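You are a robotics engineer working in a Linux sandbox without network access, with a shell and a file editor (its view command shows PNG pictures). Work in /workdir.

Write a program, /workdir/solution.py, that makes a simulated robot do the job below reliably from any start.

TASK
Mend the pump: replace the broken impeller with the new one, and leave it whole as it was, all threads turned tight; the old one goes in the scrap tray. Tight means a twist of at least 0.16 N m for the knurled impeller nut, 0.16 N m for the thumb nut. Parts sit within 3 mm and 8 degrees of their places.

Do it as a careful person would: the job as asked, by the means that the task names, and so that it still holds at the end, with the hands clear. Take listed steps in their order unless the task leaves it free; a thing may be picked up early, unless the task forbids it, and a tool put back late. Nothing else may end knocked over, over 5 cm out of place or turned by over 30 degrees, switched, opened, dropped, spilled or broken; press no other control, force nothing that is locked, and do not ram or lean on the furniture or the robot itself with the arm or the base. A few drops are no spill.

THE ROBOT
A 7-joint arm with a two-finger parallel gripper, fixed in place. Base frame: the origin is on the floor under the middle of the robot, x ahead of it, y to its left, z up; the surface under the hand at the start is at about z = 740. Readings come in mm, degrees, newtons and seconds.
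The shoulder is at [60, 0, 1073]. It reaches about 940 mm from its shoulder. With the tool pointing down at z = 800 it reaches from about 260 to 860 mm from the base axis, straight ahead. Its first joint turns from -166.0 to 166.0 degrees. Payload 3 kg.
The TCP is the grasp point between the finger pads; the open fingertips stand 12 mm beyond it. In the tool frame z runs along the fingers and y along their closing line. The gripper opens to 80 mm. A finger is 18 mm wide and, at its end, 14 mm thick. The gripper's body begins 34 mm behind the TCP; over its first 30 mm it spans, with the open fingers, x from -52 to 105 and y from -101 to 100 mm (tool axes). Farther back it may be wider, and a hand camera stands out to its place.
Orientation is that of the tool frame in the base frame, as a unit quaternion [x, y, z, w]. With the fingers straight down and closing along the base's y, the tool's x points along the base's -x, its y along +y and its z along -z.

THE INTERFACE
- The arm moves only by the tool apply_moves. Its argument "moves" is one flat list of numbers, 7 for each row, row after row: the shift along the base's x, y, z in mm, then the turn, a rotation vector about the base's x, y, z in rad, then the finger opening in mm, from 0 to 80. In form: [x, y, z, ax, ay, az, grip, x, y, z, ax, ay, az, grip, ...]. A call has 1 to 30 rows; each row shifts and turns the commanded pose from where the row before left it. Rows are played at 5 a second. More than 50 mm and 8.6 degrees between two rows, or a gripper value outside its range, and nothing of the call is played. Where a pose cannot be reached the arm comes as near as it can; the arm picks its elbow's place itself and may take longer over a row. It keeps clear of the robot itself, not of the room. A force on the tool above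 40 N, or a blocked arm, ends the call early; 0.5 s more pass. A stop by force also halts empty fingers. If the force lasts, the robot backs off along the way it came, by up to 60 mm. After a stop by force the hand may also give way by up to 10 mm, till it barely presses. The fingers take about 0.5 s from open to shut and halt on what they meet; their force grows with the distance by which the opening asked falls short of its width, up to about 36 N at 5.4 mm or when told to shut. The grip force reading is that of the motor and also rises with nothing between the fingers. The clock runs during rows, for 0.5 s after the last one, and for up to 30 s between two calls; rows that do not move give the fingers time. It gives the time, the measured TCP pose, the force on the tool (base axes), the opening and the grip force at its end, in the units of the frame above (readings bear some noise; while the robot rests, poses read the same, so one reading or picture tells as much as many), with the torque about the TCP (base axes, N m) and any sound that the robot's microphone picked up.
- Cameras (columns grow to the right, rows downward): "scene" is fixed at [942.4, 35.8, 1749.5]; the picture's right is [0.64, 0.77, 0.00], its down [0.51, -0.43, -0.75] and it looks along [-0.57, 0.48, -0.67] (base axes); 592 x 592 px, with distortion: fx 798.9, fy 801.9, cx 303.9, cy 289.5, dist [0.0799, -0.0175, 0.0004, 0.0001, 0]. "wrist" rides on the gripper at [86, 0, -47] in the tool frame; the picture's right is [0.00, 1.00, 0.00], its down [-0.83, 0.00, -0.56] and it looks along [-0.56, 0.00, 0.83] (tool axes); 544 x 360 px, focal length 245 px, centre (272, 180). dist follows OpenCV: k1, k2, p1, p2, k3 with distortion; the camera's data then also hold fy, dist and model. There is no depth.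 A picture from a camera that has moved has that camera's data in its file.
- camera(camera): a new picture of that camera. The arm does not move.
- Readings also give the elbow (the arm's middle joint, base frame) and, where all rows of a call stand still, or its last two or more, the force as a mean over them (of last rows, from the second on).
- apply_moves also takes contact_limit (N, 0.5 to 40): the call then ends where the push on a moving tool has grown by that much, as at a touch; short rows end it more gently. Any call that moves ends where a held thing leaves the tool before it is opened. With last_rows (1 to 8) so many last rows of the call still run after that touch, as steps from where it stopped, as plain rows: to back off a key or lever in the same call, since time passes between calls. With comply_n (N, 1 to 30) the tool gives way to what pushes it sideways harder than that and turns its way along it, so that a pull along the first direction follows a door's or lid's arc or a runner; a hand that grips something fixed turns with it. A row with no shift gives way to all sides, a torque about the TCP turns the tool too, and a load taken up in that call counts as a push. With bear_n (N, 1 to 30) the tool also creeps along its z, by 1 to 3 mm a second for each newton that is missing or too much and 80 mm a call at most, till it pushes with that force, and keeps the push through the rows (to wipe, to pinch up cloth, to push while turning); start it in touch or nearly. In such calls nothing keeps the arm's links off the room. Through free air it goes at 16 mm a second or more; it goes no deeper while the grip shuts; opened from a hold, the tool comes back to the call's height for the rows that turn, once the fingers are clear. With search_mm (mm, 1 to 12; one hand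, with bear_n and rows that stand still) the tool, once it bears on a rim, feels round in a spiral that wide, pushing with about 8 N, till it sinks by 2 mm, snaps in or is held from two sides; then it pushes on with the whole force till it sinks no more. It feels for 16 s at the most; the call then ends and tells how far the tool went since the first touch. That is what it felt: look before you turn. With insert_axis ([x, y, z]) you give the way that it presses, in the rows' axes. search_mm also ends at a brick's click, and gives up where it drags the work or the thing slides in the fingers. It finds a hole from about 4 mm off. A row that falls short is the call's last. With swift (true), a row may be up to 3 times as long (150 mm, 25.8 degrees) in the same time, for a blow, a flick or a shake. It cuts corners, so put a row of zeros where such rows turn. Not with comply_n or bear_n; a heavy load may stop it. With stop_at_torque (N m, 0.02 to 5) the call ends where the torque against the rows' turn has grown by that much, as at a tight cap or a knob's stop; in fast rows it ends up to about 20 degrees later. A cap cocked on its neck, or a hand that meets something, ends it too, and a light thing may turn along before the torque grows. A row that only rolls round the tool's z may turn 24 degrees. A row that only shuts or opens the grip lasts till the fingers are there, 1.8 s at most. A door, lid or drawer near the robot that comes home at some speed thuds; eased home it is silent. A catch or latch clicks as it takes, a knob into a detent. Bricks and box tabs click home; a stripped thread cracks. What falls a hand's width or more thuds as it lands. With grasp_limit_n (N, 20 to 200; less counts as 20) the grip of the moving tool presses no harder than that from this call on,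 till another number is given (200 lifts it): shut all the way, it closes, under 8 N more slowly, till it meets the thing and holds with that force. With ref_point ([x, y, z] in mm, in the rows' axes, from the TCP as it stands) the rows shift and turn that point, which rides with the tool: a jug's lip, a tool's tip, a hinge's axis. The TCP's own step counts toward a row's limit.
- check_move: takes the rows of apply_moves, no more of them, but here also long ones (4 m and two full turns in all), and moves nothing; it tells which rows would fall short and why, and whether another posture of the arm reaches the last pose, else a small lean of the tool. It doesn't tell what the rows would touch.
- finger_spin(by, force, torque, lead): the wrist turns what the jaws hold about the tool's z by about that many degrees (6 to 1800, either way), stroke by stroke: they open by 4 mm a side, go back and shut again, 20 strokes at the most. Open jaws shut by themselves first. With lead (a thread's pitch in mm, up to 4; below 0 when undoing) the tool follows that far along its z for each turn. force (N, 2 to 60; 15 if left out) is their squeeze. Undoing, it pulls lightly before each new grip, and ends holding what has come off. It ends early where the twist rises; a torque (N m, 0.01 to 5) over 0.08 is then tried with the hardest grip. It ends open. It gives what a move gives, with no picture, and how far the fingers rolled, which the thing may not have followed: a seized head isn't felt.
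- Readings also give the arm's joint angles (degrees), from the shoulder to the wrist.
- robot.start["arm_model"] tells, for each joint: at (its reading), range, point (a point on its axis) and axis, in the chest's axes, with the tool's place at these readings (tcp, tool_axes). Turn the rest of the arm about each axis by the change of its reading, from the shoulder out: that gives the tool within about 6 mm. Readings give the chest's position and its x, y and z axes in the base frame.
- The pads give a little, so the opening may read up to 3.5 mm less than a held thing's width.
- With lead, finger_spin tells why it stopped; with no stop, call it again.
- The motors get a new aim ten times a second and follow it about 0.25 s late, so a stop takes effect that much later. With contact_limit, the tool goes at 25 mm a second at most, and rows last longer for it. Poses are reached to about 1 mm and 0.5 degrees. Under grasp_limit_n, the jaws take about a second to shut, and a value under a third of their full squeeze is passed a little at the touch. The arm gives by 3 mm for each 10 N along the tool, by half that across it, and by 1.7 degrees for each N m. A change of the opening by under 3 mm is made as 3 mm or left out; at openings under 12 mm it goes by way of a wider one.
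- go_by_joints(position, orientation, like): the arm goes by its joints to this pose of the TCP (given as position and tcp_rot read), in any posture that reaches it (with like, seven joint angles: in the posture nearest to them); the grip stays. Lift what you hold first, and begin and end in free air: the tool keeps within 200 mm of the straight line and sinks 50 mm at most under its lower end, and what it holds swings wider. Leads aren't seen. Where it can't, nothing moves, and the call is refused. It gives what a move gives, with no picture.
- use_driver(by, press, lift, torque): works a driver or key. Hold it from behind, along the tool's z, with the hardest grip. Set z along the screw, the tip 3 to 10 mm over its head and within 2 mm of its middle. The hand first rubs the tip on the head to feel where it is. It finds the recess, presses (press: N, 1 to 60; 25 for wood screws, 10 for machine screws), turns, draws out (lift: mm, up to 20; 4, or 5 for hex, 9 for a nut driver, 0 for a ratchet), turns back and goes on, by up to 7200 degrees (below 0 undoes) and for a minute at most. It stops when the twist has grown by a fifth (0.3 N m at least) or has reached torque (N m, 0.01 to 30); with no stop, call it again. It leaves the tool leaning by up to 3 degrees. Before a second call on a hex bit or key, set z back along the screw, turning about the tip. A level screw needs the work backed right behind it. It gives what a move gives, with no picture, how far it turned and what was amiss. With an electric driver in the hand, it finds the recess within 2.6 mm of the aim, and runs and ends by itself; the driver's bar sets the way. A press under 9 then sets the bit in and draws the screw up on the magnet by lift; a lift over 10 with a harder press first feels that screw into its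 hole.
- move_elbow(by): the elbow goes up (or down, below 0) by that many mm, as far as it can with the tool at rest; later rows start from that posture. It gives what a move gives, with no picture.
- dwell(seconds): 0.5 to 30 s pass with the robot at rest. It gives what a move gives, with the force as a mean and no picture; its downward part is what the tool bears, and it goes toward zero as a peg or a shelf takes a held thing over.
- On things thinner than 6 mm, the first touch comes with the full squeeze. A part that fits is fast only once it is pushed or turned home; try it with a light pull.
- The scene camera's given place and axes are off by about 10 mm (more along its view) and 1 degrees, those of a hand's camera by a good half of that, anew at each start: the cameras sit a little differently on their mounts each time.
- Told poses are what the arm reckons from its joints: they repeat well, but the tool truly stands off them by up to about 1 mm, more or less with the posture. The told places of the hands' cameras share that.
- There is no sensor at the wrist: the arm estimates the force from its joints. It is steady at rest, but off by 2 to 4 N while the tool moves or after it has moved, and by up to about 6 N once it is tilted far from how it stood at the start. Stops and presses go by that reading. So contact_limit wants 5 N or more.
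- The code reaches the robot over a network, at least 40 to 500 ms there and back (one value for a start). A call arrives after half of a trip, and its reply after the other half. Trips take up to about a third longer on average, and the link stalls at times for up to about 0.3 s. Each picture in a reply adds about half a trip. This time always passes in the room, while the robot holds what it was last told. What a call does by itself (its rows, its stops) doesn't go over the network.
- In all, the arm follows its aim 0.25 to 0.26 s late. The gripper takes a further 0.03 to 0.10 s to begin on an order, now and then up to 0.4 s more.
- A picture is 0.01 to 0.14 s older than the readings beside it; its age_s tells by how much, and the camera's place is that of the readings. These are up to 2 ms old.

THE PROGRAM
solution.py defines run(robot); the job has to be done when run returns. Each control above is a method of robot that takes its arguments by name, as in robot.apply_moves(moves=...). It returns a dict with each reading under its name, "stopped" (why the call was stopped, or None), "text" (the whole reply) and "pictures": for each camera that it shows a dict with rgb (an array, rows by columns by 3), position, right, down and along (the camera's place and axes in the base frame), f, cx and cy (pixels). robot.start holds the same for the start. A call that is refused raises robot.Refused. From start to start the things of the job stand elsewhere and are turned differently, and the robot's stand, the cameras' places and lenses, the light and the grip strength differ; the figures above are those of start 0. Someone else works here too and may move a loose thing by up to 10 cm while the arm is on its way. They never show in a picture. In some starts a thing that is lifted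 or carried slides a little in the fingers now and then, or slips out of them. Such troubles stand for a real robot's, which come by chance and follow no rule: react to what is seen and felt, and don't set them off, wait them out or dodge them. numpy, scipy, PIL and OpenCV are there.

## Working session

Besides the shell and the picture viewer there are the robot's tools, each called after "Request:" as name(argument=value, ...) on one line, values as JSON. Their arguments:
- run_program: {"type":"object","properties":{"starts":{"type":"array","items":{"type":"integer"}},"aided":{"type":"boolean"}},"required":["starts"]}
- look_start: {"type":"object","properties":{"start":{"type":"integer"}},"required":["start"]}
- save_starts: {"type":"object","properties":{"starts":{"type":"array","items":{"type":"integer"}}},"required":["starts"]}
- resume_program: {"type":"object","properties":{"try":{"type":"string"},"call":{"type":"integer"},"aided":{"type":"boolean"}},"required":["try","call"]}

Start 0 reads:
time_s: 0.0
position: [132.9, 527.7, 1085.0]
tcp_rot: [-0.001, 1.0, 0.001, 0.0]
force: [-0.1, 0.0, 0.2]
ft_torque: [-0.04, -0.03, -0.02]
gripper_width: 79.9
grasp_force: 0.0
joint angles: [79.8, -3.2, 2.3, 120.3, 0.2, 62.8, 81.9]
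elbow: [67.8, 64.1, 1392.9]
chest position: [0.1, -0.0, 1073.1]
chest axes: [[1.0, 0.0, 0.0], [0.0, 1.0, 0.0], [0.0, 0.0, 1.0]]
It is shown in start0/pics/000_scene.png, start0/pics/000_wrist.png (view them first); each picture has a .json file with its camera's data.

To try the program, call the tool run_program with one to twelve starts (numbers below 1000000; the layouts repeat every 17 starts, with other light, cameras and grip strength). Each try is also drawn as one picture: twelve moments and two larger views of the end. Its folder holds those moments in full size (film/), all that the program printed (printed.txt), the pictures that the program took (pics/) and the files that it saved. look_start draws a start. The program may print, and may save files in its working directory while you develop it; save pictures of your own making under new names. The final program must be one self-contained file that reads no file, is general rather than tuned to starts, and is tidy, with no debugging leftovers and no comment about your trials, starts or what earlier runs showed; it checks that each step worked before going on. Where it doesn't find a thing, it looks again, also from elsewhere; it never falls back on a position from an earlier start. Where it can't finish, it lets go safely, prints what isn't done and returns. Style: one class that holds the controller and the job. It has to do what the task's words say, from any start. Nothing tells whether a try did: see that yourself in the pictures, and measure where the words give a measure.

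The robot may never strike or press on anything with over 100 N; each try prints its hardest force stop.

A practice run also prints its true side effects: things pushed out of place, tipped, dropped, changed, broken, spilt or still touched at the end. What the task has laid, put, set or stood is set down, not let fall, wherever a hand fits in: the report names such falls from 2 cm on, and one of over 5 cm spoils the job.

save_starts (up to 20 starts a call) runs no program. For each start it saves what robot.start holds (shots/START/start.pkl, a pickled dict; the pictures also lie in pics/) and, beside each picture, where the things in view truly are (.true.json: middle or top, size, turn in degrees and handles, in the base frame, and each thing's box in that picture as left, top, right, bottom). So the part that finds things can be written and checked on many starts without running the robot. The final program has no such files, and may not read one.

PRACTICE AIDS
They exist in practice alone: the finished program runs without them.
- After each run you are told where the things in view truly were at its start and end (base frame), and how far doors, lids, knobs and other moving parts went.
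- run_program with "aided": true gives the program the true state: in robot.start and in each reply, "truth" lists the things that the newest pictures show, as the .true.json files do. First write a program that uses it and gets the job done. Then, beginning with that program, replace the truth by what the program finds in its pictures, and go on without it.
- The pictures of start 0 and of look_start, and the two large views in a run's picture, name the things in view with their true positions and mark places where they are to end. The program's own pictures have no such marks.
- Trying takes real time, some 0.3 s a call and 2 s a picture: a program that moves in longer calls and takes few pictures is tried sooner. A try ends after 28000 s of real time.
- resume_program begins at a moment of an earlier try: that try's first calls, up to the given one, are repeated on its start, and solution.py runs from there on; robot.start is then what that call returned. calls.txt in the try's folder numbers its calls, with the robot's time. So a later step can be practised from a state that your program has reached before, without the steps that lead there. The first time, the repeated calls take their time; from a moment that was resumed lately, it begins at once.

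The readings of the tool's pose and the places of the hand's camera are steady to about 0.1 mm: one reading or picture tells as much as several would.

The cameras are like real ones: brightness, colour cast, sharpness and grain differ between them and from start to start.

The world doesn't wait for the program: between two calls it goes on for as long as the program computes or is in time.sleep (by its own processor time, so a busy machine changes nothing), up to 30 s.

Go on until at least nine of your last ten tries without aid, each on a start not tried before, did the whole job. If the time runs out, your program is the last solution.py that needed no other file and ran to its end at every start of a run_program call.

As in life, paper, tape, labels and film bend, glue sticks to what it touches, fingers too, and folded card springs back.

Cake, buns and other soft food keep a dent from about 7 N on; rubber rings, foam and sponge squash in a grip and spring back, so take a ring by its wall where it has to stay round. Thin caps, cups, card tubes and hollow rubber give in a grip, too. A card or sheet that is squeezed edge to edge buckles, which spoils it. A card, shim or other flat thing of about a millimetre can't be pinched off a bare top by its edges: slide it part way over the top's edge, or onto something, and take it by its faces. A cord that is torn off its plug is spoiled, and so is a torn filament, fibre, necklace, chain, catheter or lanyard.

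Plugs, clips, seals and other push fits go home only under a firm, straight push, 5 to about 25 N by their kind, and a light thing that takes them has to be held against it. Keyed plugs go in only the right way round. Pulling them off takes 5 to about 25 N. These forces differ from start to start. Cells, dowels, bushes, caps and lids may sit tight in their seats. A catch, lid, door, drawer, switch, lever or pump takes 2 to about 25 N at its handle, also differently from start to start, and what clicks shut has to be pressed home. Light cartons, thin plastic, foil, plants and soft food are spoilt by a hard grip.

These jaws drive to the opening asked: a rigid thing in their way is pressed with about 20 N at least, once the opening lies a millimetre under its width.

```bash
cd /workdir && ls -laR . | head -50 && cat start0/pics/*.json && nproc && free -g && python3 -c "import cv2, scipy, numpy; print(cv2.__version__, scipy.__version__, numpy.__version__)"; pip list 2>/dev/null
```

```text
.:
total 16
drwxr-xr-x  4 agent agent 4096 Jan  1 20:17 .
drwxr-xr-x 22 root  root  4096 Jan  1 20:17 ..
drwxr-xr-x  2 agent agent 4096 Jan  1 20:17 pics
drwxr-xr-x  3 agent agent 4096 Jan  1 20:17 start0

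./pics:
total 8
drwxr-xr-x 2 agent agent 4096 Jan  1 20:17 .
drwxr-xr-x 4 agent agent 4096 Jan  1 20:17 ..

./start0:
total 12
drwxr-xr-x 3 agent agent 4096 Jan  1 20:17 .
drwxr-xr-x 4 agent agent 4096 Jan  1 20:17 ..
drwxr-xr-x 2 agent agent 4096 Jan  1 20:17 pics

./start0/pics:
total 868
drwxr-xr-x 2 agent agent   4096 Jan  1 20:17 .
drwxr-xr-x 3 agent agent   4096 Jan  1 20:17 ..
-rw-r--r-- 1 agent agent    272 Jan  1  1970 000_scene.json
-rw-r--r-- 1 agent agent 564109 Jan  1  1970 000_scene.png
-rw-r--r-- 1 agent agent    191 Jan  1  1970 000_wrist.json
-rw-r--r-- 1 agent agent 306044 Jan  1  1970 000_wrist.png
{"position": [942.4, 35.8, 1749.5], "right": [0.6422, 0.7665, 0.0], "down": [0.5111, -0.4282, -0.7453], "along": [-0.5713, 0.4786, -0.6667], "f": 798.9, "cx": 303.9, "cy": 289.5, "fy": 801.9, "dist": [0.0799, -0.0175, 0.0004, 0.0001, 0], "model": "radial", "age_s": 0.113}{"position": [47.3, 527.1, 1132.9], "right": [-0.0013, 1.0, 0.0031], "down": [0.827, -0.0007, 0.5622], "along": [0.5622, 0.0033, -0.827], "f": 245.3, "cx": 272.0, "cy": 180.0, "age_s": 0.044}2
               total        used        free      shared  buff/cache   available
Mem:               3           0           3           0           0           3
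Swap:              0           0           0
4.12.0 1.16.1 2.3.5
```

View /workdir/start0/pics/000_scene.png

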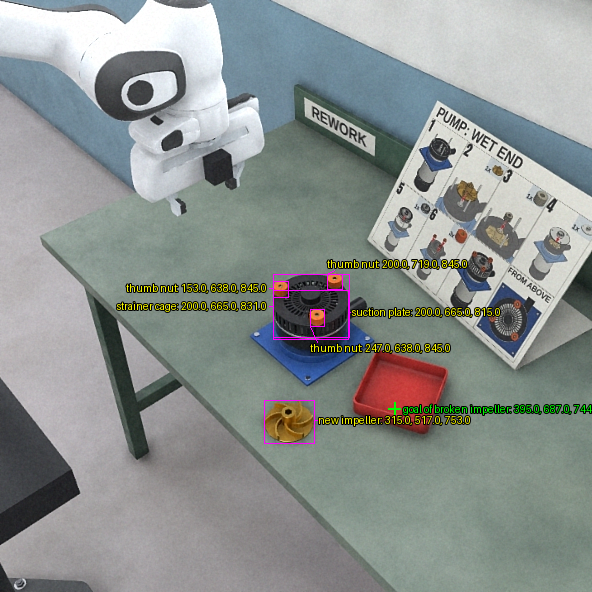

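View /workdir/start0/pics/000_wrist.png

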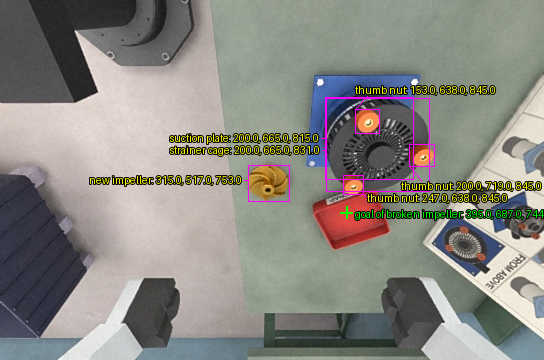

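Request:
save_starts(starts=[0,1,2,3,4,5,6,7,8,9,10,11,12,13,14,15,16])

```text
shots/0: start.pkl, pics/000_scene.true.json, pics/000_wrist.true.json
shots/1: start.pkl, pics/000_scene.true.json, pics/000_wrist.true.json
shots/2: start.pkl, pics/000_scene.true.json, pics/000_wrist.true.json
shots/3: start.pkl, pics/000_scene.true.json, pics/000_wrist.true.json
shots/4: start.pkl, pics/000_scene.true.json, pics/000_wrist.true.json
shots/5: start.pkl, pics/000_scene.true.json, pics/000_wrist.true.json
shots/6: start.pkl, pics/000_scene.true.json, pics/000_wrist.true.json
shots/7: start.pkl, pics/000_scene.true.json, pics/000_wrist.true.json
shots/8: start.pkl, pics/000_scene.true.json, pics/000_wrist.true.json
shots/9: start.pkl, pics/000_scene.true.json, pics/000_wrist.true.json
shots/10: start.pkl, pics/000_scene.true.json, pics/000_wrist.true.json
shots/11: start.pkl, pics/000_scene.true.json, pics/000_wrist.true.json
shots/12: start.pkl, pics/000_scene.true.json, pics/000_wrist.true.json
shots/13: start.pkl, pics/000_scene.true.json, pics/000_wrist.true.json
shots/14: start.pkl, pics/000_scene.true.json, pics/000_wrist.true.json
shots/15: start.pkl, pics/000_scene.true.json, pics/000_wrist.true.json
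shots/16: start.pkl, pics/000_scene.true.json, pics/000_wrist.true.json
```

```bash
cd /workdir && ls shots/0 shots/0/pics && cat shots/0/pics/*.true.json && python3 -c "
import pickle
d=pickle.load(open('shots/0/start.pkl','rb'))
for k,v in d.items():
    if k=='pictures':
        for c,p in v.items(): print(c,{a:(b if a!='rgb' else b.shape) for a,b in p.items()})
    else: print(k,v)
"
python3 - <<'E'
import json,pickle
for s in range(17):
    d=pickle.load(open(f'/workdir/shots/{s}/start.pkl','rb'))
    print(s,d['position'],d['tcp_rot'],d['pictures']['scene']['position'], d['pictures']['wrist']['f'])
    t=json.load(open(f'/workdir/shots/{s}/pics/000_scene.true.json'))
    print(t if s==1 else '')
E
```

```text
shots/0:
pics
start.pkl

shots/0/pics:
000_scene.json
000_scene.png
000_scene.true.json
000_wrist.json
000_wrist.png
000_wrist.true.json
{"time_s": 0.0, "things": [{"name": "new impeller", "centre": [315.0, 517.0, 753.0], "size": [77.0, 78.0, 27.0], "yaw": 45.0, "tilt": 0, "foot_top_z": [740.0, 767.0], "box": [264, 400, 314, 443]}, {"name": "suction plate", "centre": [200.0, 665.0, 815.0], "size": [128.0, 128.0, 19.0], "yaw": 0.0, "tilt": 0, "foot_top_z": [806.0, 825.0], "box": [273, 290, 348, 339]}, {"name": "strainer cage", "centre": [200.0, 665.0, 831.0], "size": [128.0, 128.0, 43.0], "yaw": 0.0, "tilt": 0, "foot_top_z": [810.0, 853.0], "box": [273, 274, 349, 337]}, {"name": "thumb nut", "centre": [200.0, 719.0, 845.0], "size": [25.0, 25.0, 14.0], "yaw": 0.0, "tilt": 0, "foot_top_z": [838.0, 852.0], "box": [327, 274, 342, 289]}, {"name": "thumb nut", "centre": [153.0, 638.0, 845.0], "size": [25.0, 25.0, 14.0], "yaw": 0.0, "tilt": 0, "foot_top_z": [838.0, 852.0], "box": [273, 281, 288, 297]}, {"name": "thumb nut", "centre": [247.0, 638.0, 845.0], "size": [25.0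, 25.0, 14.0], "yaw": 0.0, "tilt": 0, "foot_top_z": [838.0, 852.0], "box": [310, 309, 324, 326]}, {"name": "scrap", "top": [395.0, 687.0, 744.0], "size": [119.0, 119.0], "yaw": -63.0}]}{"time_s": 0.0, "things": [{"name": "new impeller", "centre": [315.0, 517.0, 753.0], "size": [77.0, 78.0, 27.0], "yaw": 45.0, "tilt": 0, "foot_top_z": [740.0, 767.0], "box": [248, 165, 289, 201]}, {"name": "suction plate", "centre": [200.0, 665.0, 815.0], "size": [128.0, 128.0, 19.0], "yaw": 0.0, "tilt": 0, "foot_top_z": [806.0, 825.0], "box": [325, 97, 413, 179]}, {"name": "strainer cage", "centre": [200.0, 665.0, 831.0], "size": [128.0, 128.0, 43.0], "yaw": 0.0, "tilt": 0, "foot_top_z": [810.0, 853.0], "box": [326, 98, 429, 191]}, {"name": "thumb nut", "centre": [200.0, 719.0, 845.0], "size": [25.0, 25.0, 14.0], "yaw": 0.0, "tilt": 0, "foot_top_z": [838.0, 852.0], "box": [409, 144, 434, 166]}, {"name": "thumb nut", "centre": [153.0, 638.0, 845.0], "size": [25.0, 25.0, 14.0], "yaw": 0.0, "tilt": 0, "foot_top_z": [838.0, 852.0], "box": [355, 109, 379, 133]}, {"name": "thumb nut", "centre": [247.0, 638.0, 845.0], "size": [25.0, 25.0, 14.0], "yaw": 0.0, "tilt": 0, "foot_top_z": [838.0, 852.0], "box": [343, 175, 363, 194]}, {"name": "scrap", "top": [395.0, 687.0, 744.0], "size": [119.0, 119.0], "yaw": -63.0}]}stopped None
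text time_s: 0.0
position: [132.9, 527.7, 1085.0]
tcp_rot: [-0.001, 1.0, 0.001, 0.0]
force: [-0.1, 0.0, 0.2]
ft_torque: [-0.04, -0.03, -0.02]
gripper_width: 79.9
grasp_force: 0.0
joint angles: [79.8, -3.2, 2.3, 120.3, 0.2, 62.8, 81.9]
elbow: [67.8, 64.1, 1392.9]
chest position: [0.1, -0.0, 1073.1]
chest axes: [[1.0, 0.0, 0.0], [0.0, 1.0, 0.0], [0.0, 0.0, 1.0]]
time_s 0.0
position [132.9, 527.7, 1085.0]
tcp_rot [-0.001, 1.0, 0.001, 0.0]
force [-0.1, 0.0, 0.2]
ft_torque [-0.04, -0.03, -0.02]
gripper_width 79.9
grasp_force 0.0
joint angles [79.8, -3.2, 2.3, 120.3, 0.2, 62.8, 81.9]
elbow [67.8, 64.1, 1392.9]
chest position [0.1, -0.0, 1073.1]
chest axes [[1.0, 0.0, 0.0], [0.0, 1.0, 0.0], [0.0, 0.0, 1.0]]
scene {'position': array([ 942.4,   35.8, 1749.5]), 'right': array([0.6422, 0.7665, 0.    ]), 'down': array([ 0.5111, -0.4282, -0.7453]), 'along': array([-0.5713,  0.4786, -0.6667]), 'f': 798.9, 'cx': 303.9, 'cy': 289.5, 'fy': 801.9, 'dist': array([ 0.0799, -0.0175,  0.0004,  0.0001,  0.    ]), 'model': 'radial', 'age_s': 0.113, 'rgb': (592, 592, 3)}
wrist {'position': array([  47.3,  527.1, 1132.9]), 'right': array([-0.0013,  1.    ,  0.0031]), 'down': array([ 8.270e-01, -7.000e-04,  5.622e-01]), 'along': array([ 0.5622,  0.0033, -0.827 ]), 'f': 245.3, 'cx': 272.0, 'cy': 180.0, 'age_s': 0.044, 'rgb': (360, 544, 3)}
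arm_model {'at': [79.82, -3.18, 2.28, 120.26, 0.17, 62.8, 81.92], 'range': [[-164.0, 164.0], [-99.0, 99.0], [-164.0, 164.0], [6.0, 174.0], [-164.0, 164.0], [-33.0, 179.0], [-209.0, 119.0]], 'point': [[60.0, 0.0, 0.0], [60.0, 0.0, 0.0], [56.9, -17.3, 315.5], [68.2, 64.3, 320.1], [120.6, 440.1, 218.8], [120.6, 440.1, 218.8], [132.8, 527.5, 112.0]], 'axis': [[0.0, 0.0, 1.0], [-0.9843, 0.1768, 0.0], [-0.0098, -0.0547, 0.9985], [-0.9905, 0.1375, -0.0022], [0.1235, 0.8818, -0.4551], [-0.9903, 0.1389, 0.0005], [-0.0002, 0.0023, -1.0]], 'slides': [False, False, False, False, False, False, False], 'tcp': [132.8, 527.8, 12.0], 'tool_axes': [[-1.0, -0.0017, 0.0001], [-0.0017, 1.0, 0.0023], [-0.0002, 0.0023, -1.0]]}
0 [132.9, 527.7, 1085.0] [-0.001, 1.0, 0.001, 0.0] [ 942.4   35.8 1749.5] 245.3

1 [4.6, 521.3, 1120.4] [-0.001, 1.0, 0.0, -0.001] [-355.3  282.5 1460.8] 245.3
{'time_s': 0.0, 'things': [{'name': 'new impeller', 'centre': [336.0, 539.0, 753.0], 'size': [77.0, 78.0, 27.0], 'yaw': -78.0, 'tilt': 0, 'foot_top_z': [740.0, 767.0], 'box': [328, 249, 372, 285]}, {'name': 'suction plate', 'centre': [0.0, 615.0, 815.0], 'size': [128.0, 128.0, 19.0], 'yaw': 0.0, 'tilt': 0, 'foot_top_z': [806.0, 825.0], 'box': [154, 336, 249, 416]}, {'name': 'strainer cage', 'centre': [0.0, 615.0, 831.0], 'size': [128.0, 128.0, 43.0], 'yaw': 0.0, 'tilt': 0, 'foot_top_z': [810.0, 853.0], 'box': [146, 321, 249, 414]}, {'name': 'thumb nut', 'centre': [0.0, 669.0, 845.0], 'size': [25.0, 25.0, 14.0], 'yaw': 0.0, 'tilt': 0, 'foot_top_z': [838.0, 852.0], 'box': [152, 331, 172, 352]}, {'name': 'thumb nut', 'centre': [-47.0, 588.0, 845.0], 'size': [25.0, 25.0, 14.0], 'yaw': 0.0, 'tilt': 0, 'foot_top_z': [838.0, 852.0], 'box': [183, 380, 204, 403]}, {'name': 'thumb nut', 'centre': [47.0, 588.0, 845.0], 'size':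 [25.0, 25.0, 14.0], 'yaw': 0.0, 'tilt': 0, 'foot_top_z': [838.0, 852.0], 'box': [224, 327, 244, 348]}, {'name': 'scrap', 'top': [186.0, 565.0, 744.0], 'size': [119.0, 119.0], 'yaw': -19.0}, {'name': 'scrap tray', 'centre': [186.0, 565.0, 755.0], 'size': [125.0, 125.0, 30.0], 'yaw': -19.0, 'tilt': 0, 'foot_top_z': [740.0, 770.0], 'box': [243, 272, 351, 364]}]}
2 [-63.7, 426.3, 1123.1] [0.0, 1.0, -0.001, 0.0] [ 697.2  232.1 1367.3] 245.3

3 [122.7, 542.5, 1038.8] [0.0, 1.0, 0.0, 0.0] [ 840.4  487.6 1521.2] 245.3

4 [435.3, 213.8, 1053.5] [0.0, 1.0, 0.0, 0.0] [-357.2  164.1 1345.1] 245.3

5 [-168.8, 373.9, 1068.2] [0.0, 1.0, -0.001, 0.0] [ 678.2  293.  1442. ] 245.3

6 [294.1, 385.7, 1107.0] [0.0, 1.0, 0.0, 0.0] [ 717.   338.2 1435.8] 245.3

7 [359.1, 229.0, 1126.4] [0.001, 1.0, 0.0, -0.001] [-373.7  449.  1508.4] 245.3

8 [346.9, 439.6, 1071.2] [0.0, 1.0, 0.0, 0.0] [-525.4  469.7 1387.7] 245.3

9 [457.5, 33.0, 1130.5] [0.001, 1.0, 0.0, -0.001] [ -46.3  473.5 1475.7] 245.3

10 [141.0, 402.1, 1087.6] [-0.001, 1.0, -0.001, 0.002] [ 984.9  402.1 1805. ] 245.3

11 [125.7, 429.1, 1071.5] [0.0, 1.0, -0.001, 0.0] [ 826.6  439.3 1448.8] 245.3

12 [353.6, 298.1, 1137.8] [0.0, 1.0, 0.0, 0.0] [-275.5  287.7 1621.5] 245.3

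13 [342.6, 343.5, 1088.8] [-0.001, 1.0, 0.0, 0.0] [-328.   214.2 1465.3] 245.3

14 [11.1, 419.4, 1036.2] [0.0, 1.0, 0.001, 0.0] [ 895.6  484.4 1390.7] 245.3

15 [377.2, 342.2, 1047.7] [0.0, 1.0, 0.0, 0.0] [-254.3  222.9 1482.6] 245.3

16 [80.8, 511.4, 1114.3] [0.0, 1.0, 0.0, 0.0] [ 632.7  155.5 1568.8] 245.3
```

```bash
cd /workdir && mkdir -p v && python3 - <<'E'
import json,pickle,cv2,numpy as np
S=[];W=[]
for s in range(17):
    d=pickle.load(open(f'/workdir/shots/{s}/start.pkl','rb'))
    t={}
    for c in ('scene','wrist'):
        for th in json.load(open(f'/workdir/shots/{s}/pics/000_{c}.true.json'))['things']:
            t.setdefault(th['name'],set()).add((tuple(th.get('centre',th.get('top'))),th['yaw'],tuple(th['size'])))
    print(s,d['position'],d['joint angles'])
    for k,v in t.items(): print('    ',k,v)
    S.append(d['pictures']['scene']['rgb']);W.append(d['pictures']['wrist']['rgb'])
def grid(L,n):
    L=list(L)
    while len(L)%n: L.append(np.zeros_like(L[0]))
    return np.vstack([np.hstack(L[i:i+n]) for i in range(0,len(L),n)])
cv2.imwrite('v/s1.png',grid(S[:9],3)[...,::-1]);cv2.imwrite('v/s2.png',grid(S[9:],3)[...,::-1])
cv2.imwrite('v/w1.png',grid(W,3)[...,::-1])
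E
```

```text
0 [132.9, 527.7, 1085.0] [79.8, -3.2, 2.3, 120.3, 0.2, 62.8, 81.9]
     new impeller {((315.0, 517.0, 753.0), 45.0, (77.0, 78.0, 27.0))}
     suction plate {((200.0, 665.0, 815.0), 0.0, (128.0, 128.0, 19.0))}
     strainer cage {((200.0, 665.0, 831.0), 0.0, (128.0, 128.0, 43.0))}
     thumb nut {((153.0, 638.0, 845.0), 0.0, (25.0, 25.0, 14.0)), ((247.0, 638.0, 845.0), 0.0, (25.0, 25.0, 14.0)), ((200.0, 719.0, 845.0), 0.0, (25.0, 25.0, 14.0))}
     scrap {((395.0, 687.0, 744.0), -63.0, (119.0, 119.0))}
1 [4.6, 521.3, 1120.4] [25.2, -15.6, 65.5, 117.6, 15.2, 69.6, 84.5]
     new impeller {((336.0, 539.0, 753.0), -78.0, (77.0, 78.0, 27.0))}
     suction plate {((0.0, 615.0, 815.0), 0.0, (128.0, 128.0, 19.0))}
     strainer cage {((0.0, 615.0, 831.0), 0.0, (128.0, 128.0, 43.0))}
     thumb nut {((47.0, 588.0, 845.0), 0.0, (25.0, 25.0, 14.0)), ((-47.0, 588.0, 845.0), 0.0, (25.0, 25.0, 14.0)), ((0.0, 669.0, 845.0), 0.0, (25.0, 25.0, 14.0))}
     scrap {((186.0, 565.0, 744.0), -19.0, (119.0, 119.0))}
     scrap tray {((186.0, 565.0, 755.0), -19.0, (125.0, 125.0, 30.0))}
2 [-63.7, 426.3, 1123.1] [74.3, -23.0, 28.4, 131.9, 11.5, 69.1, 96.5]
     new impeller {((182.0, 569.0, 753.0), 136.0, (77.0, 78.0, 27.0))}
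     suction plate {((50.0, 715.0, 815.0), 0.0, (128.0, 128.0, 19.0))}
     strainer cage {((50.0, 715.0, 831.0), 0.0, (128.0, 128.0, 43.0))}
     thumb nut {((50.0, 769.0, 845.0), 0.0, (25.0, 25.0, 14.0)), ((3.0, 688.0, 845.0), 0.0, (25.0, 25.0, 14.0)), ((97.0, 688.0, 845.0), 0.0, (25.0, 25.0, 14.0))}
     scrap {((254.0, 759.0, 744.0), -177.0, (119.0, 119.0))}
3 [122.7, 542.5, 1038.8] [83.4, 1.7, 0.0, 121.4, 0.0, 56.9, 83.4]
     new impeller {((393.0, 600.0, 753.0), 91.0, (77.0, 78.0, 27.0))}
     suction plate {((200.0, 715.0, 815.0), 0.0, (128.0, 128.0, 19.0))}
     strainer cage {((200.0, 715.0, 831.0), 0.0, (128.0, 128.0, 43.0))}
     thumb nut {((200.0, 769.0, 845.0), 0.0, (25.0, 25.0, 14.0)), ((153.0, 688.0, 845.0), 0.0, (25.0, 25.0, 14.0)), ((247.0, 688.0, 845.0), 0.0, (25.0, 25.0, 14.0))}
     scrap {((396.0, 786.0, 744.0), -29.0, (119.0, 119.0))}
4 [435.3, 213.8, 1053.5] [28.0, -18.8, 1.6, 141.5, 0.6, 57.3, 29.2]
     new impeller {((317.0, 569.0, 753.0), 128.0, (77.0, 78.0, 27.0))}
     suction plate {((150.0, 665.0, 815.0), 0.0, (128.0, 128.0, 19.0))}
     strainer cage {((150.0, 665.0, 831.0), 0.0, (128.0, 128.0, 43.0))}
     thumb nut {((150.0, 719.0, 845.0), 0.0, (25.0, 25.0, 14.0)), ((197.0, 638.0, 845.0), 0.0, (25.0, 25.0, 14.0)), ((103.0, 638.0, 845.0), 0.0, (25.0, 25.0, 14.0))}
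     scrap {((384.0, 739.0, 744.0), -4.0, (119.0, 119.0))}
5 [-168.8, 373.9, 1068.2] [52.6, -40.9, 60.4, 136.6, 37.0, 71.0, 91.9]
     new impeller {((264.0, 509.0, 753.0), 27.0, (77.0, 78.0, 27.0))}
     suction plate {((100.0, 615.0, 815.0), 0.0, (128.0, 128.0, 19.0))}
     strainer cage {((100.0, 615.0, 831.0), 0.0, (128.0, 128.0, 43.0))}
     thumb nut {((100.0, 669.0, 845.0), 0.0, (25.0, 25.0, 14.0)), ((53.0, 588.0, 845.0), 0.0, (25.0, 25.0, 14.0)), ((147.0, 588.0, 845.0), 0.0, (25.0, 25.0, 14.0))}
     scrap {((295.0, 667.0, 744.0), 25.0, (119.0, 119.0))}
6 [294.1, 385.7, 1107.0] [82.3, -19.6, -21.5, 132.7, -7.7, 65.9, 65.1]
     new impeller {((124.0, 760.0, 753.0), 17.0, (77.0, 78.0, 27.0))}
     suction plate {((50.0, 615.0, 815.0), 0.0, (128.0, 128.0, 19.0))}
     strainer cage {((50.0, 615.0, 831.0), 0.0, (128.0, 128.0, 43.0))}
     thumb nut {((50.0, 669.0, 845.0), 0.0, (25.0, 25.0, 14.0)), ((3.0, 588.0, 845.0), 0.0, (25.0, 25.0, 14.0)), ((97.0, 588.0, 845.0), 0.0, (25.0, 25.0, 14.0))}
     scrap {((292.0, 619.0, 744.0), 121.0, (119.0, 119.0))}
     scrap tray {((292.0, 619.0, 755.0), 121.0, (125.0, 125.0, 30.0))}
7 [359.1, 229.0, 1126.4] [36.4, -32.6, 0.9, 142.0, 0.6, 70.6, 37.0]
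     new impeller {((244.0, 584.0, 753.0), 44.0, (77.0, 78.0, 27.0))}
     suction plate {((150.0, 715.0, 815.0), 0.0, (128.0, 128.0, 19.0))}
     strainer cage {((150.0, 715.0, 831.0), 0.0, (128.0, 128.0, 43.0))}
     thumb nut {((197.0, 688.0, 845.0), 0.0, (25.0, 25.0, 14.0)), ((103.0, 688.0, 845.0), 0.0, (25.0, 25.0, 14.0)), ((150.0, 769.0, 845.0), 0.0, (25.0, 25.0, 14.0))}
     scrap {((352.0, 743.0, 744.0), -21.0, (119.0, 119.0))}
8 [346.9, 439.6, 1071.2] [56.7, -3.8, 0.1, 123.0, 0.0, 60.8, 56.8]
     new impeller {((257.0, 452.0, 753.0), 115.0, (77.0, 78.0, 27.0))}
     suction plate {((50.0, 615.0, 815.0), 0.0, (128.0, 128.0, 19.0))}
     strainer cage {((50.0, 615.0, 831.0), 0.0, (128.0, 128.0, 43.0))}
     thumb nut {((50.0, 669.0, 845.0), 0.0, (25.0, 25.0, 14.0)), ((3.0, 588.0, 845.0), 0.0, (25.0, 25.0, 14.0)), ((97.0, 588.0, 845.0), 0.0, (25.0, 25.0, 14.0))}
     scrap {((245.0, 662.0, 744.0), -105.0, (119.0, 119.0))}
     scrap tray {((245.0, 662.0, 755.0), -105.0, (125.0, 125.0, 30.0))}
9 [457.5, 33.0, 1130.5] [3.4, -28.5, 1.1, 138.3, 0.6, 70.2, 4.3]
     new impeller {((411.0, 507.0, 753.0), 38.0, (77.0, 78.0, 27.0))}
     suction plate {((470.0, 329.0, 815.0), -45.0, (128.0, 128.0, 19.0))}
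     strainer cage {((470.0, 329.0, 831.0), -45.0, (128.0, 128.0, 43.0))}
     thumb nut {((418.0, 343.0, 845.0), -45.0, (25.0, 25.0, 14.0)), ((508.0, 367.0, 845.0), -45.0, (25.0, 25.0, 14.0)), ((484.0, 277.0, 845.0), -45.0, (25.0, 25.0, 14.0))}
     scrap {((695.0, 106.0, 744.0), 20.0, (119.0, 119.0))}
10 [141.0, 402.1, 1087.6] [77.2, -24.7, 1.4, 141.6, 0.4, 63.2, 78.1]
     new impeller {((313.0, 490.0, 753.0), 179.0, (77.0, 78.0, 27.0))}
     suction plate {((200.0, 615.0, 815.0), 0.0, (128.0, 128.0, 19.0))}
     strainer cage {((200.0, 615.0, 831.0), 0.0, (128.0, 128.0, 43.0))}
     thumb nut {((200.0, 669.0, 845.0), 0.0, (25.0, 25.0, 14.0)), ((247.0, 588.0, 845.0), 0.0, (25.0, 25.0, 14.0)), ((153.0, 588.0, 845.0), 0.0, (25.0, 25.0, 14.0))}
     scrap {((363.0, 632.0, 744.0), 0.0, (119.0, 119.0))}
11 [125.7, 429.1, 1071.5] [76.7, -19.5, 4.3, 139.4, 1.6, 60.2, 80.0]
     new impeller {((221.0, 496.0, 753.0), -159.0, (77.0, 78.0, 27.0))}
     suction plate {((100.0, 665.0, 815.0), 0.0, (128.0, 128.0, 19.0))}
     strainer cage {((100.0, 665.0, 831.0), 0.0, (128.0, 128.0, 43.0))}
     thumb nut {((147.0, 638.0, 845.0), 0.0, (25.0, 25.0, 14.0)), ((100.0, 719.0, 845.0), 0.0, (25.0, 25.0, 14.0)), ((53.0, 638.0, 845.0), 0.0, (25.0, 25.0, 14.0))}
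     scrap {((305.0, 653.0, 744.0), 125.0, (119.0, 119.0))}
     scrap tray {((305.0, 653.0, 755.0), 125.0, (125.0, 125.0, 30.0))}
12 [353.6, 298.1, 1137.8] [43.6, -25.1, 1.6, 134.4, 0.7, 70.7, 44.8]
     new impeller {((113.0, 442.0, 753.0), -173.0, (77.0, 78.0, 27.0))}
     suction plate {((150.0, 565.0, 815.0), 0.0, (128.0, 128.0, 19.0))}
     strainer cage {((150.0, 565.0, 831.0), 0.0, (128.0, 128.0, 43.0))}
     thumb nut {((150.0, 619.0, 845.0), 0.0, (25.0, 25.0, 14.0)), ((197.0, 538.0, 845.0), 0.0, (25.0, 25.0, 14.0)), ((103.0, 538.0, 845.0), 0.0, (25.0, 25.0, 14.0))}
     scrap {((386.0, 628.0, 744.0), -28.0, (119.0, 119.0))}
13 [342.6, 343.5, 1088.8] [50.2, -18.5, 0.3, 135.9, 0.1, 62.6, 50.4]
     new impeller {((389.0, 564.0, 753.0), -130.0, (77.0, 78.0, 27.0))}
     suction plate {((200.0, 665.0, 815.0), 0.0, (128.0, 128.0, 19.0))}
     strainer cage {((200.0, 665.0, 831.0), 0.0, (128.0, 128.0, 43.0))}
     thumb nut {((153.0, 638.0, 845.0), 0.0, (25.0, 25.0, 14.0)), ((247.0, 638.0, 845.0), 0.0, (25.0, 25.0, 14.0)), ((200.0, 719.0, 845.0), 0.0, (25.0, 25.0, 14.0))}
     scrap {((397.0, 768.0, 744.0), -15.0, (119.0, 119.0))}
14 [11.1, 419.4, 1036.2] [60.7, -23.4, 34.7, 144.3, 15.8, 56.2, 84.2]
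     new impeller {((361.0, 593.0, 753.0), -104.0, (77.0, 78.0, 27.0))}
     suction plate {((200.0, 715.0, 815.0), 0.0, (128.0, 128.0, 19.0))}
     strainer cage {((200.0, 715.0, 831.0), 0.0, (128.0, 128.0, 43.0))}
     thumb nut {((200.0, 769.0, 845.0), 0.0, (25.0, 25.0, 14.0)), ((153.0, 688.0, 845.0), 0.0, (25.0, 25.0, 14.0)), ((247.0, 688.0, 845.0), 0.0, (25.0, 25.0, 14.0))}
     scrap {((401.0, 781.0, 744.0), 21.0, (119.0, 119.0))}
15 [377.2, 342.2, 1047.7] [46.9, -12.2, 0.2, 136.0, 0.1, 56.3, 47.1]
     new impeller {((291.0, 583.0, 753.0), -8.0, (77.0, 78.0, 27.0))}
     suction plate {((150.0, 665.0, 815.0), 0.0, (128.0, 128.0, 19.0))}
     strainer cage {((150.0, 665.0, 831.0), 0.0, (128.0, 128.0, 43.0))}
     thumb nut {((150.0, 719.0, 845.0), 0.0, (25.0, 25.0, 14.0)), ((197.0, 638.0, 845.0), 0.0, (25.0, 25.0, 14.0)), ((103.0, 638.0, 845.0), 0.0, (25.0, 25.0, 14.0))}
     scrap {((375.0, 769.0, 744.0), 16.0, (119.0, 119.0))}
16 [80.8, 511.4, 1114.3] [67.4, -8.4, 19.4, 121.1, 3.0, 66.8, 85.4]
     new impeller {((161.0, 476.0, 753.0), 87.0, (77.0, 78.0, 27.0))}
     suction plate {((150.0, 615.0, 815.0), 0.0, (128.0, 128.0, 19.0))}
     strainer cage {((150.0, 615.0, 831.0), 0.0, (128.0, 128.0, 43.0))}
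     thumb nut {((103.0, 588.0, 845.0), 0.0, (25.0, 25.0, 14.0)), ((150.0, 669.0, 845.0), 0.0, (25.0, 25.0, 14.0)), ((197.0, 588.0, 845.0), 0.0, (25.0, 25.0, 14.0))}
     scrap {((389.0, 662.0, 744.0), -99.0, (119.0, 119.0))}
     leaflet {((64.0, 836.0, 873.0), -4.0, (420.0, 193.0, 265.0))}
```

View /workdir/v/s1.png

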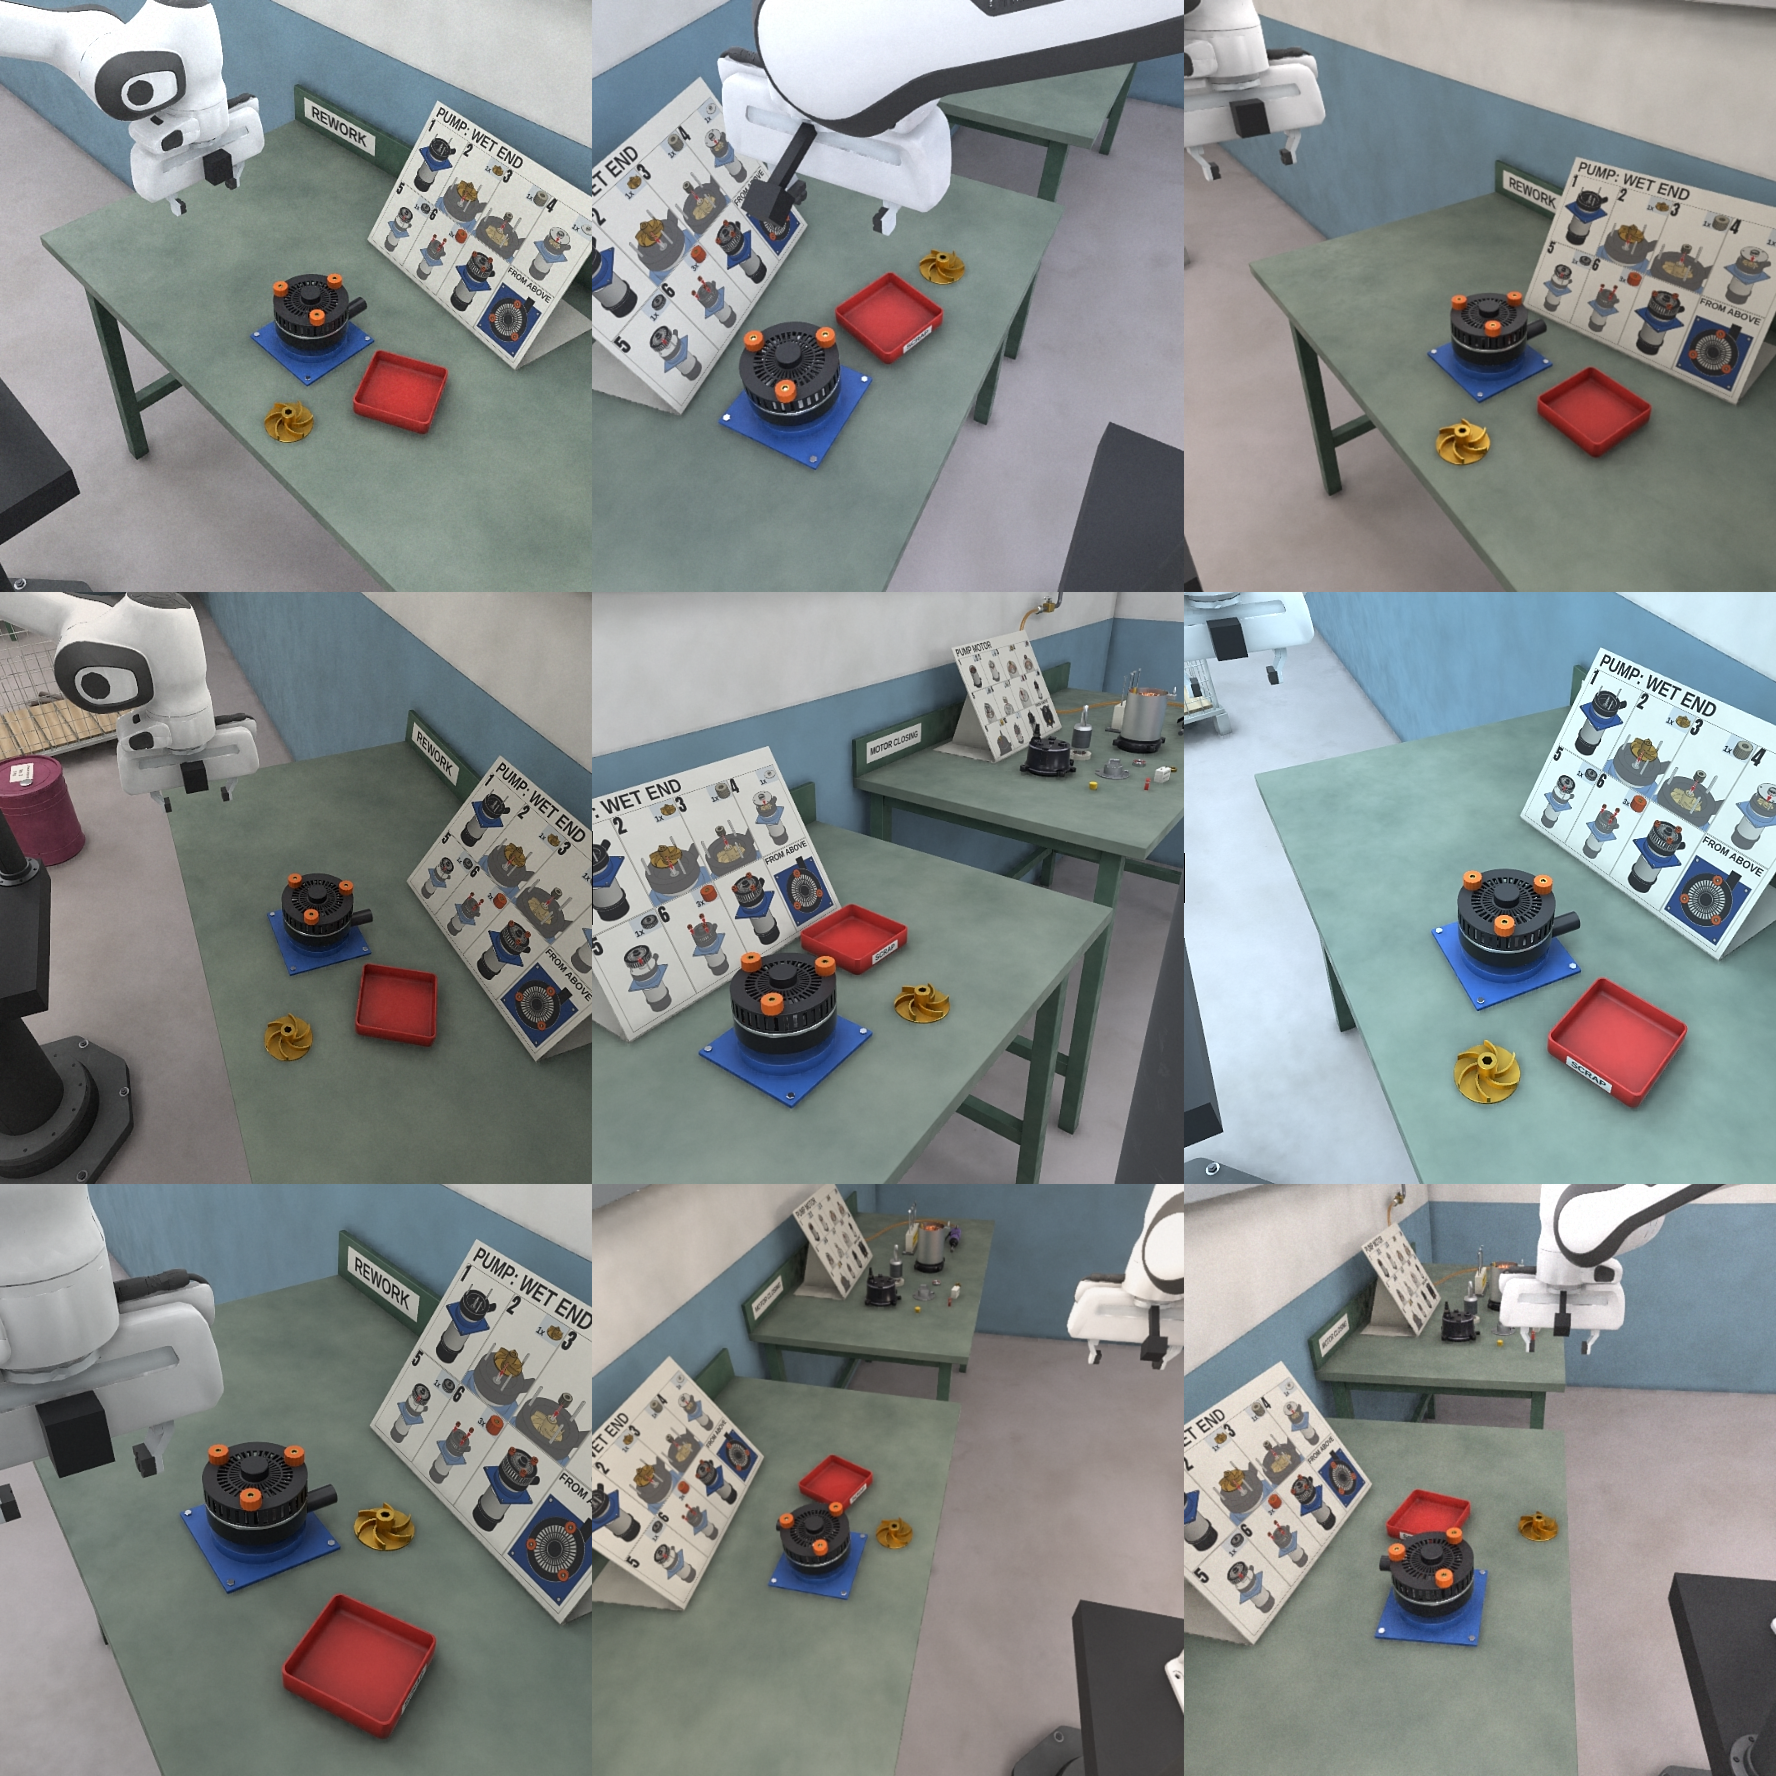

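View /workdir/v/w1.png

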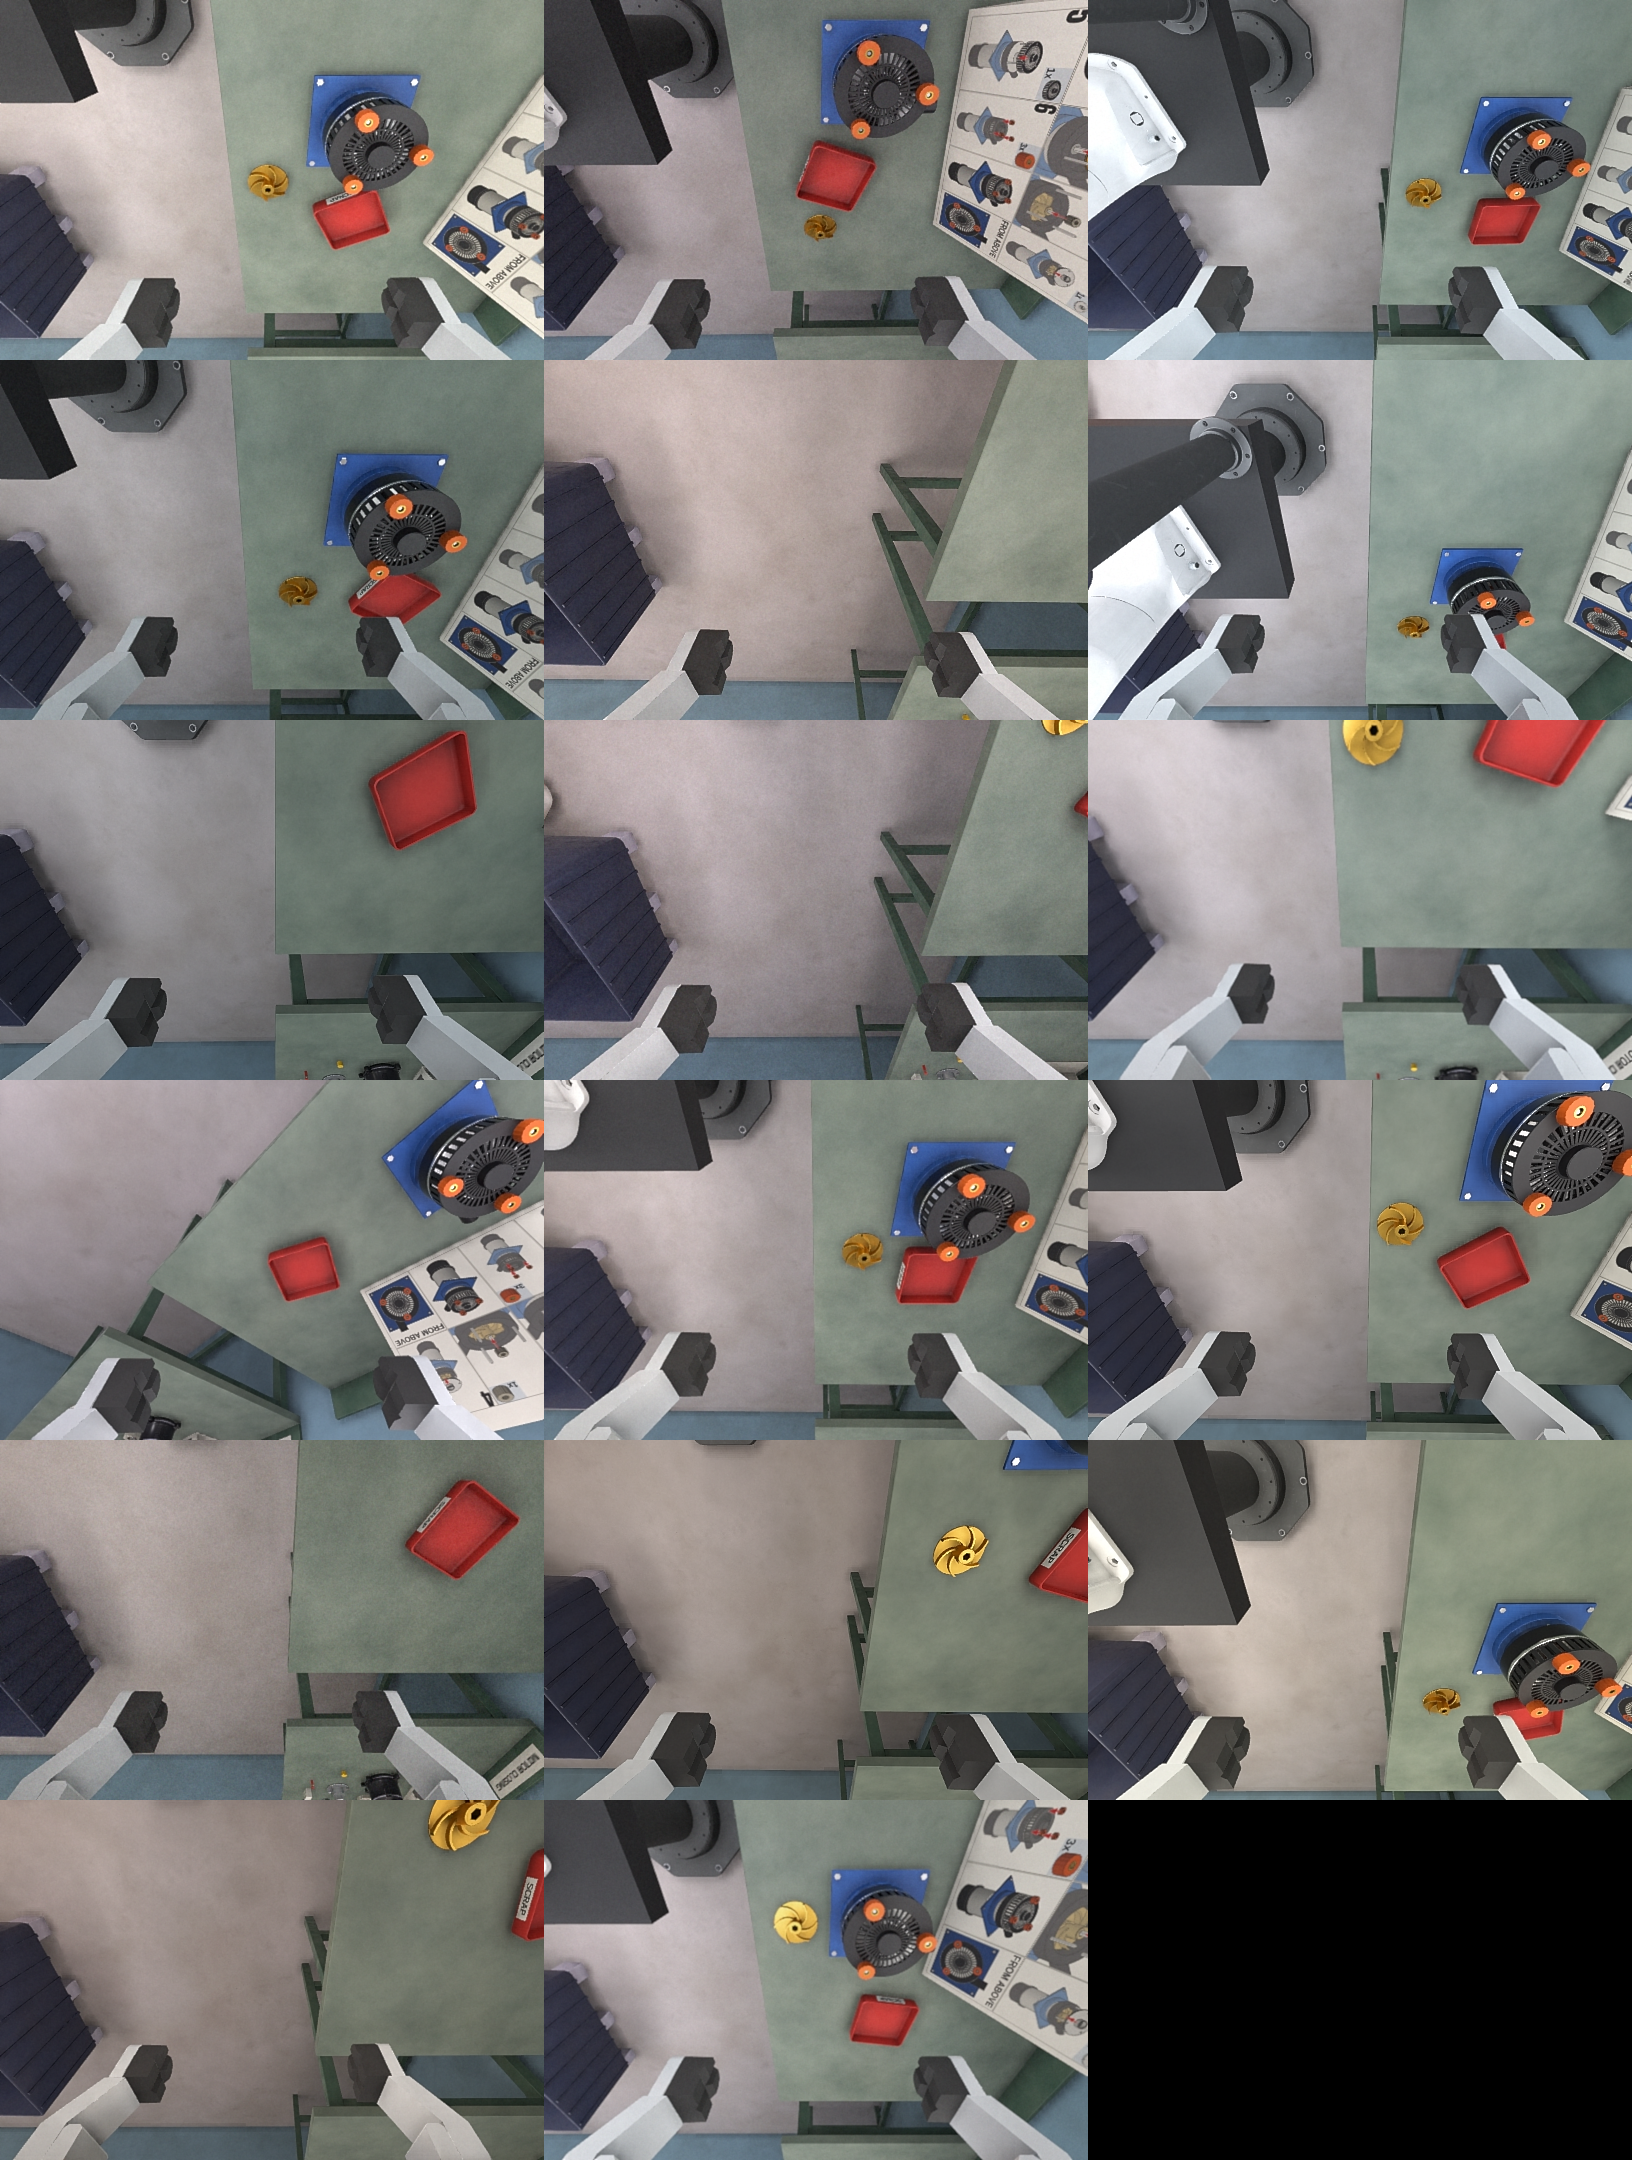

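```bash
cd /workdir && python3 - <<'E'
import pickle,cv2,numpy as np
d=pickle.load(open('shots/5/start.pkl','rb'))
im=d['pictures']['scene']['rgb']
cv2.imwrite('v/a.png',cv2.resize(im[40:380,320:592,::-1],None,fx=4,fy=4,interpolation=cv2.INTER_CUBIC))
E
```

```text
(no output)
```

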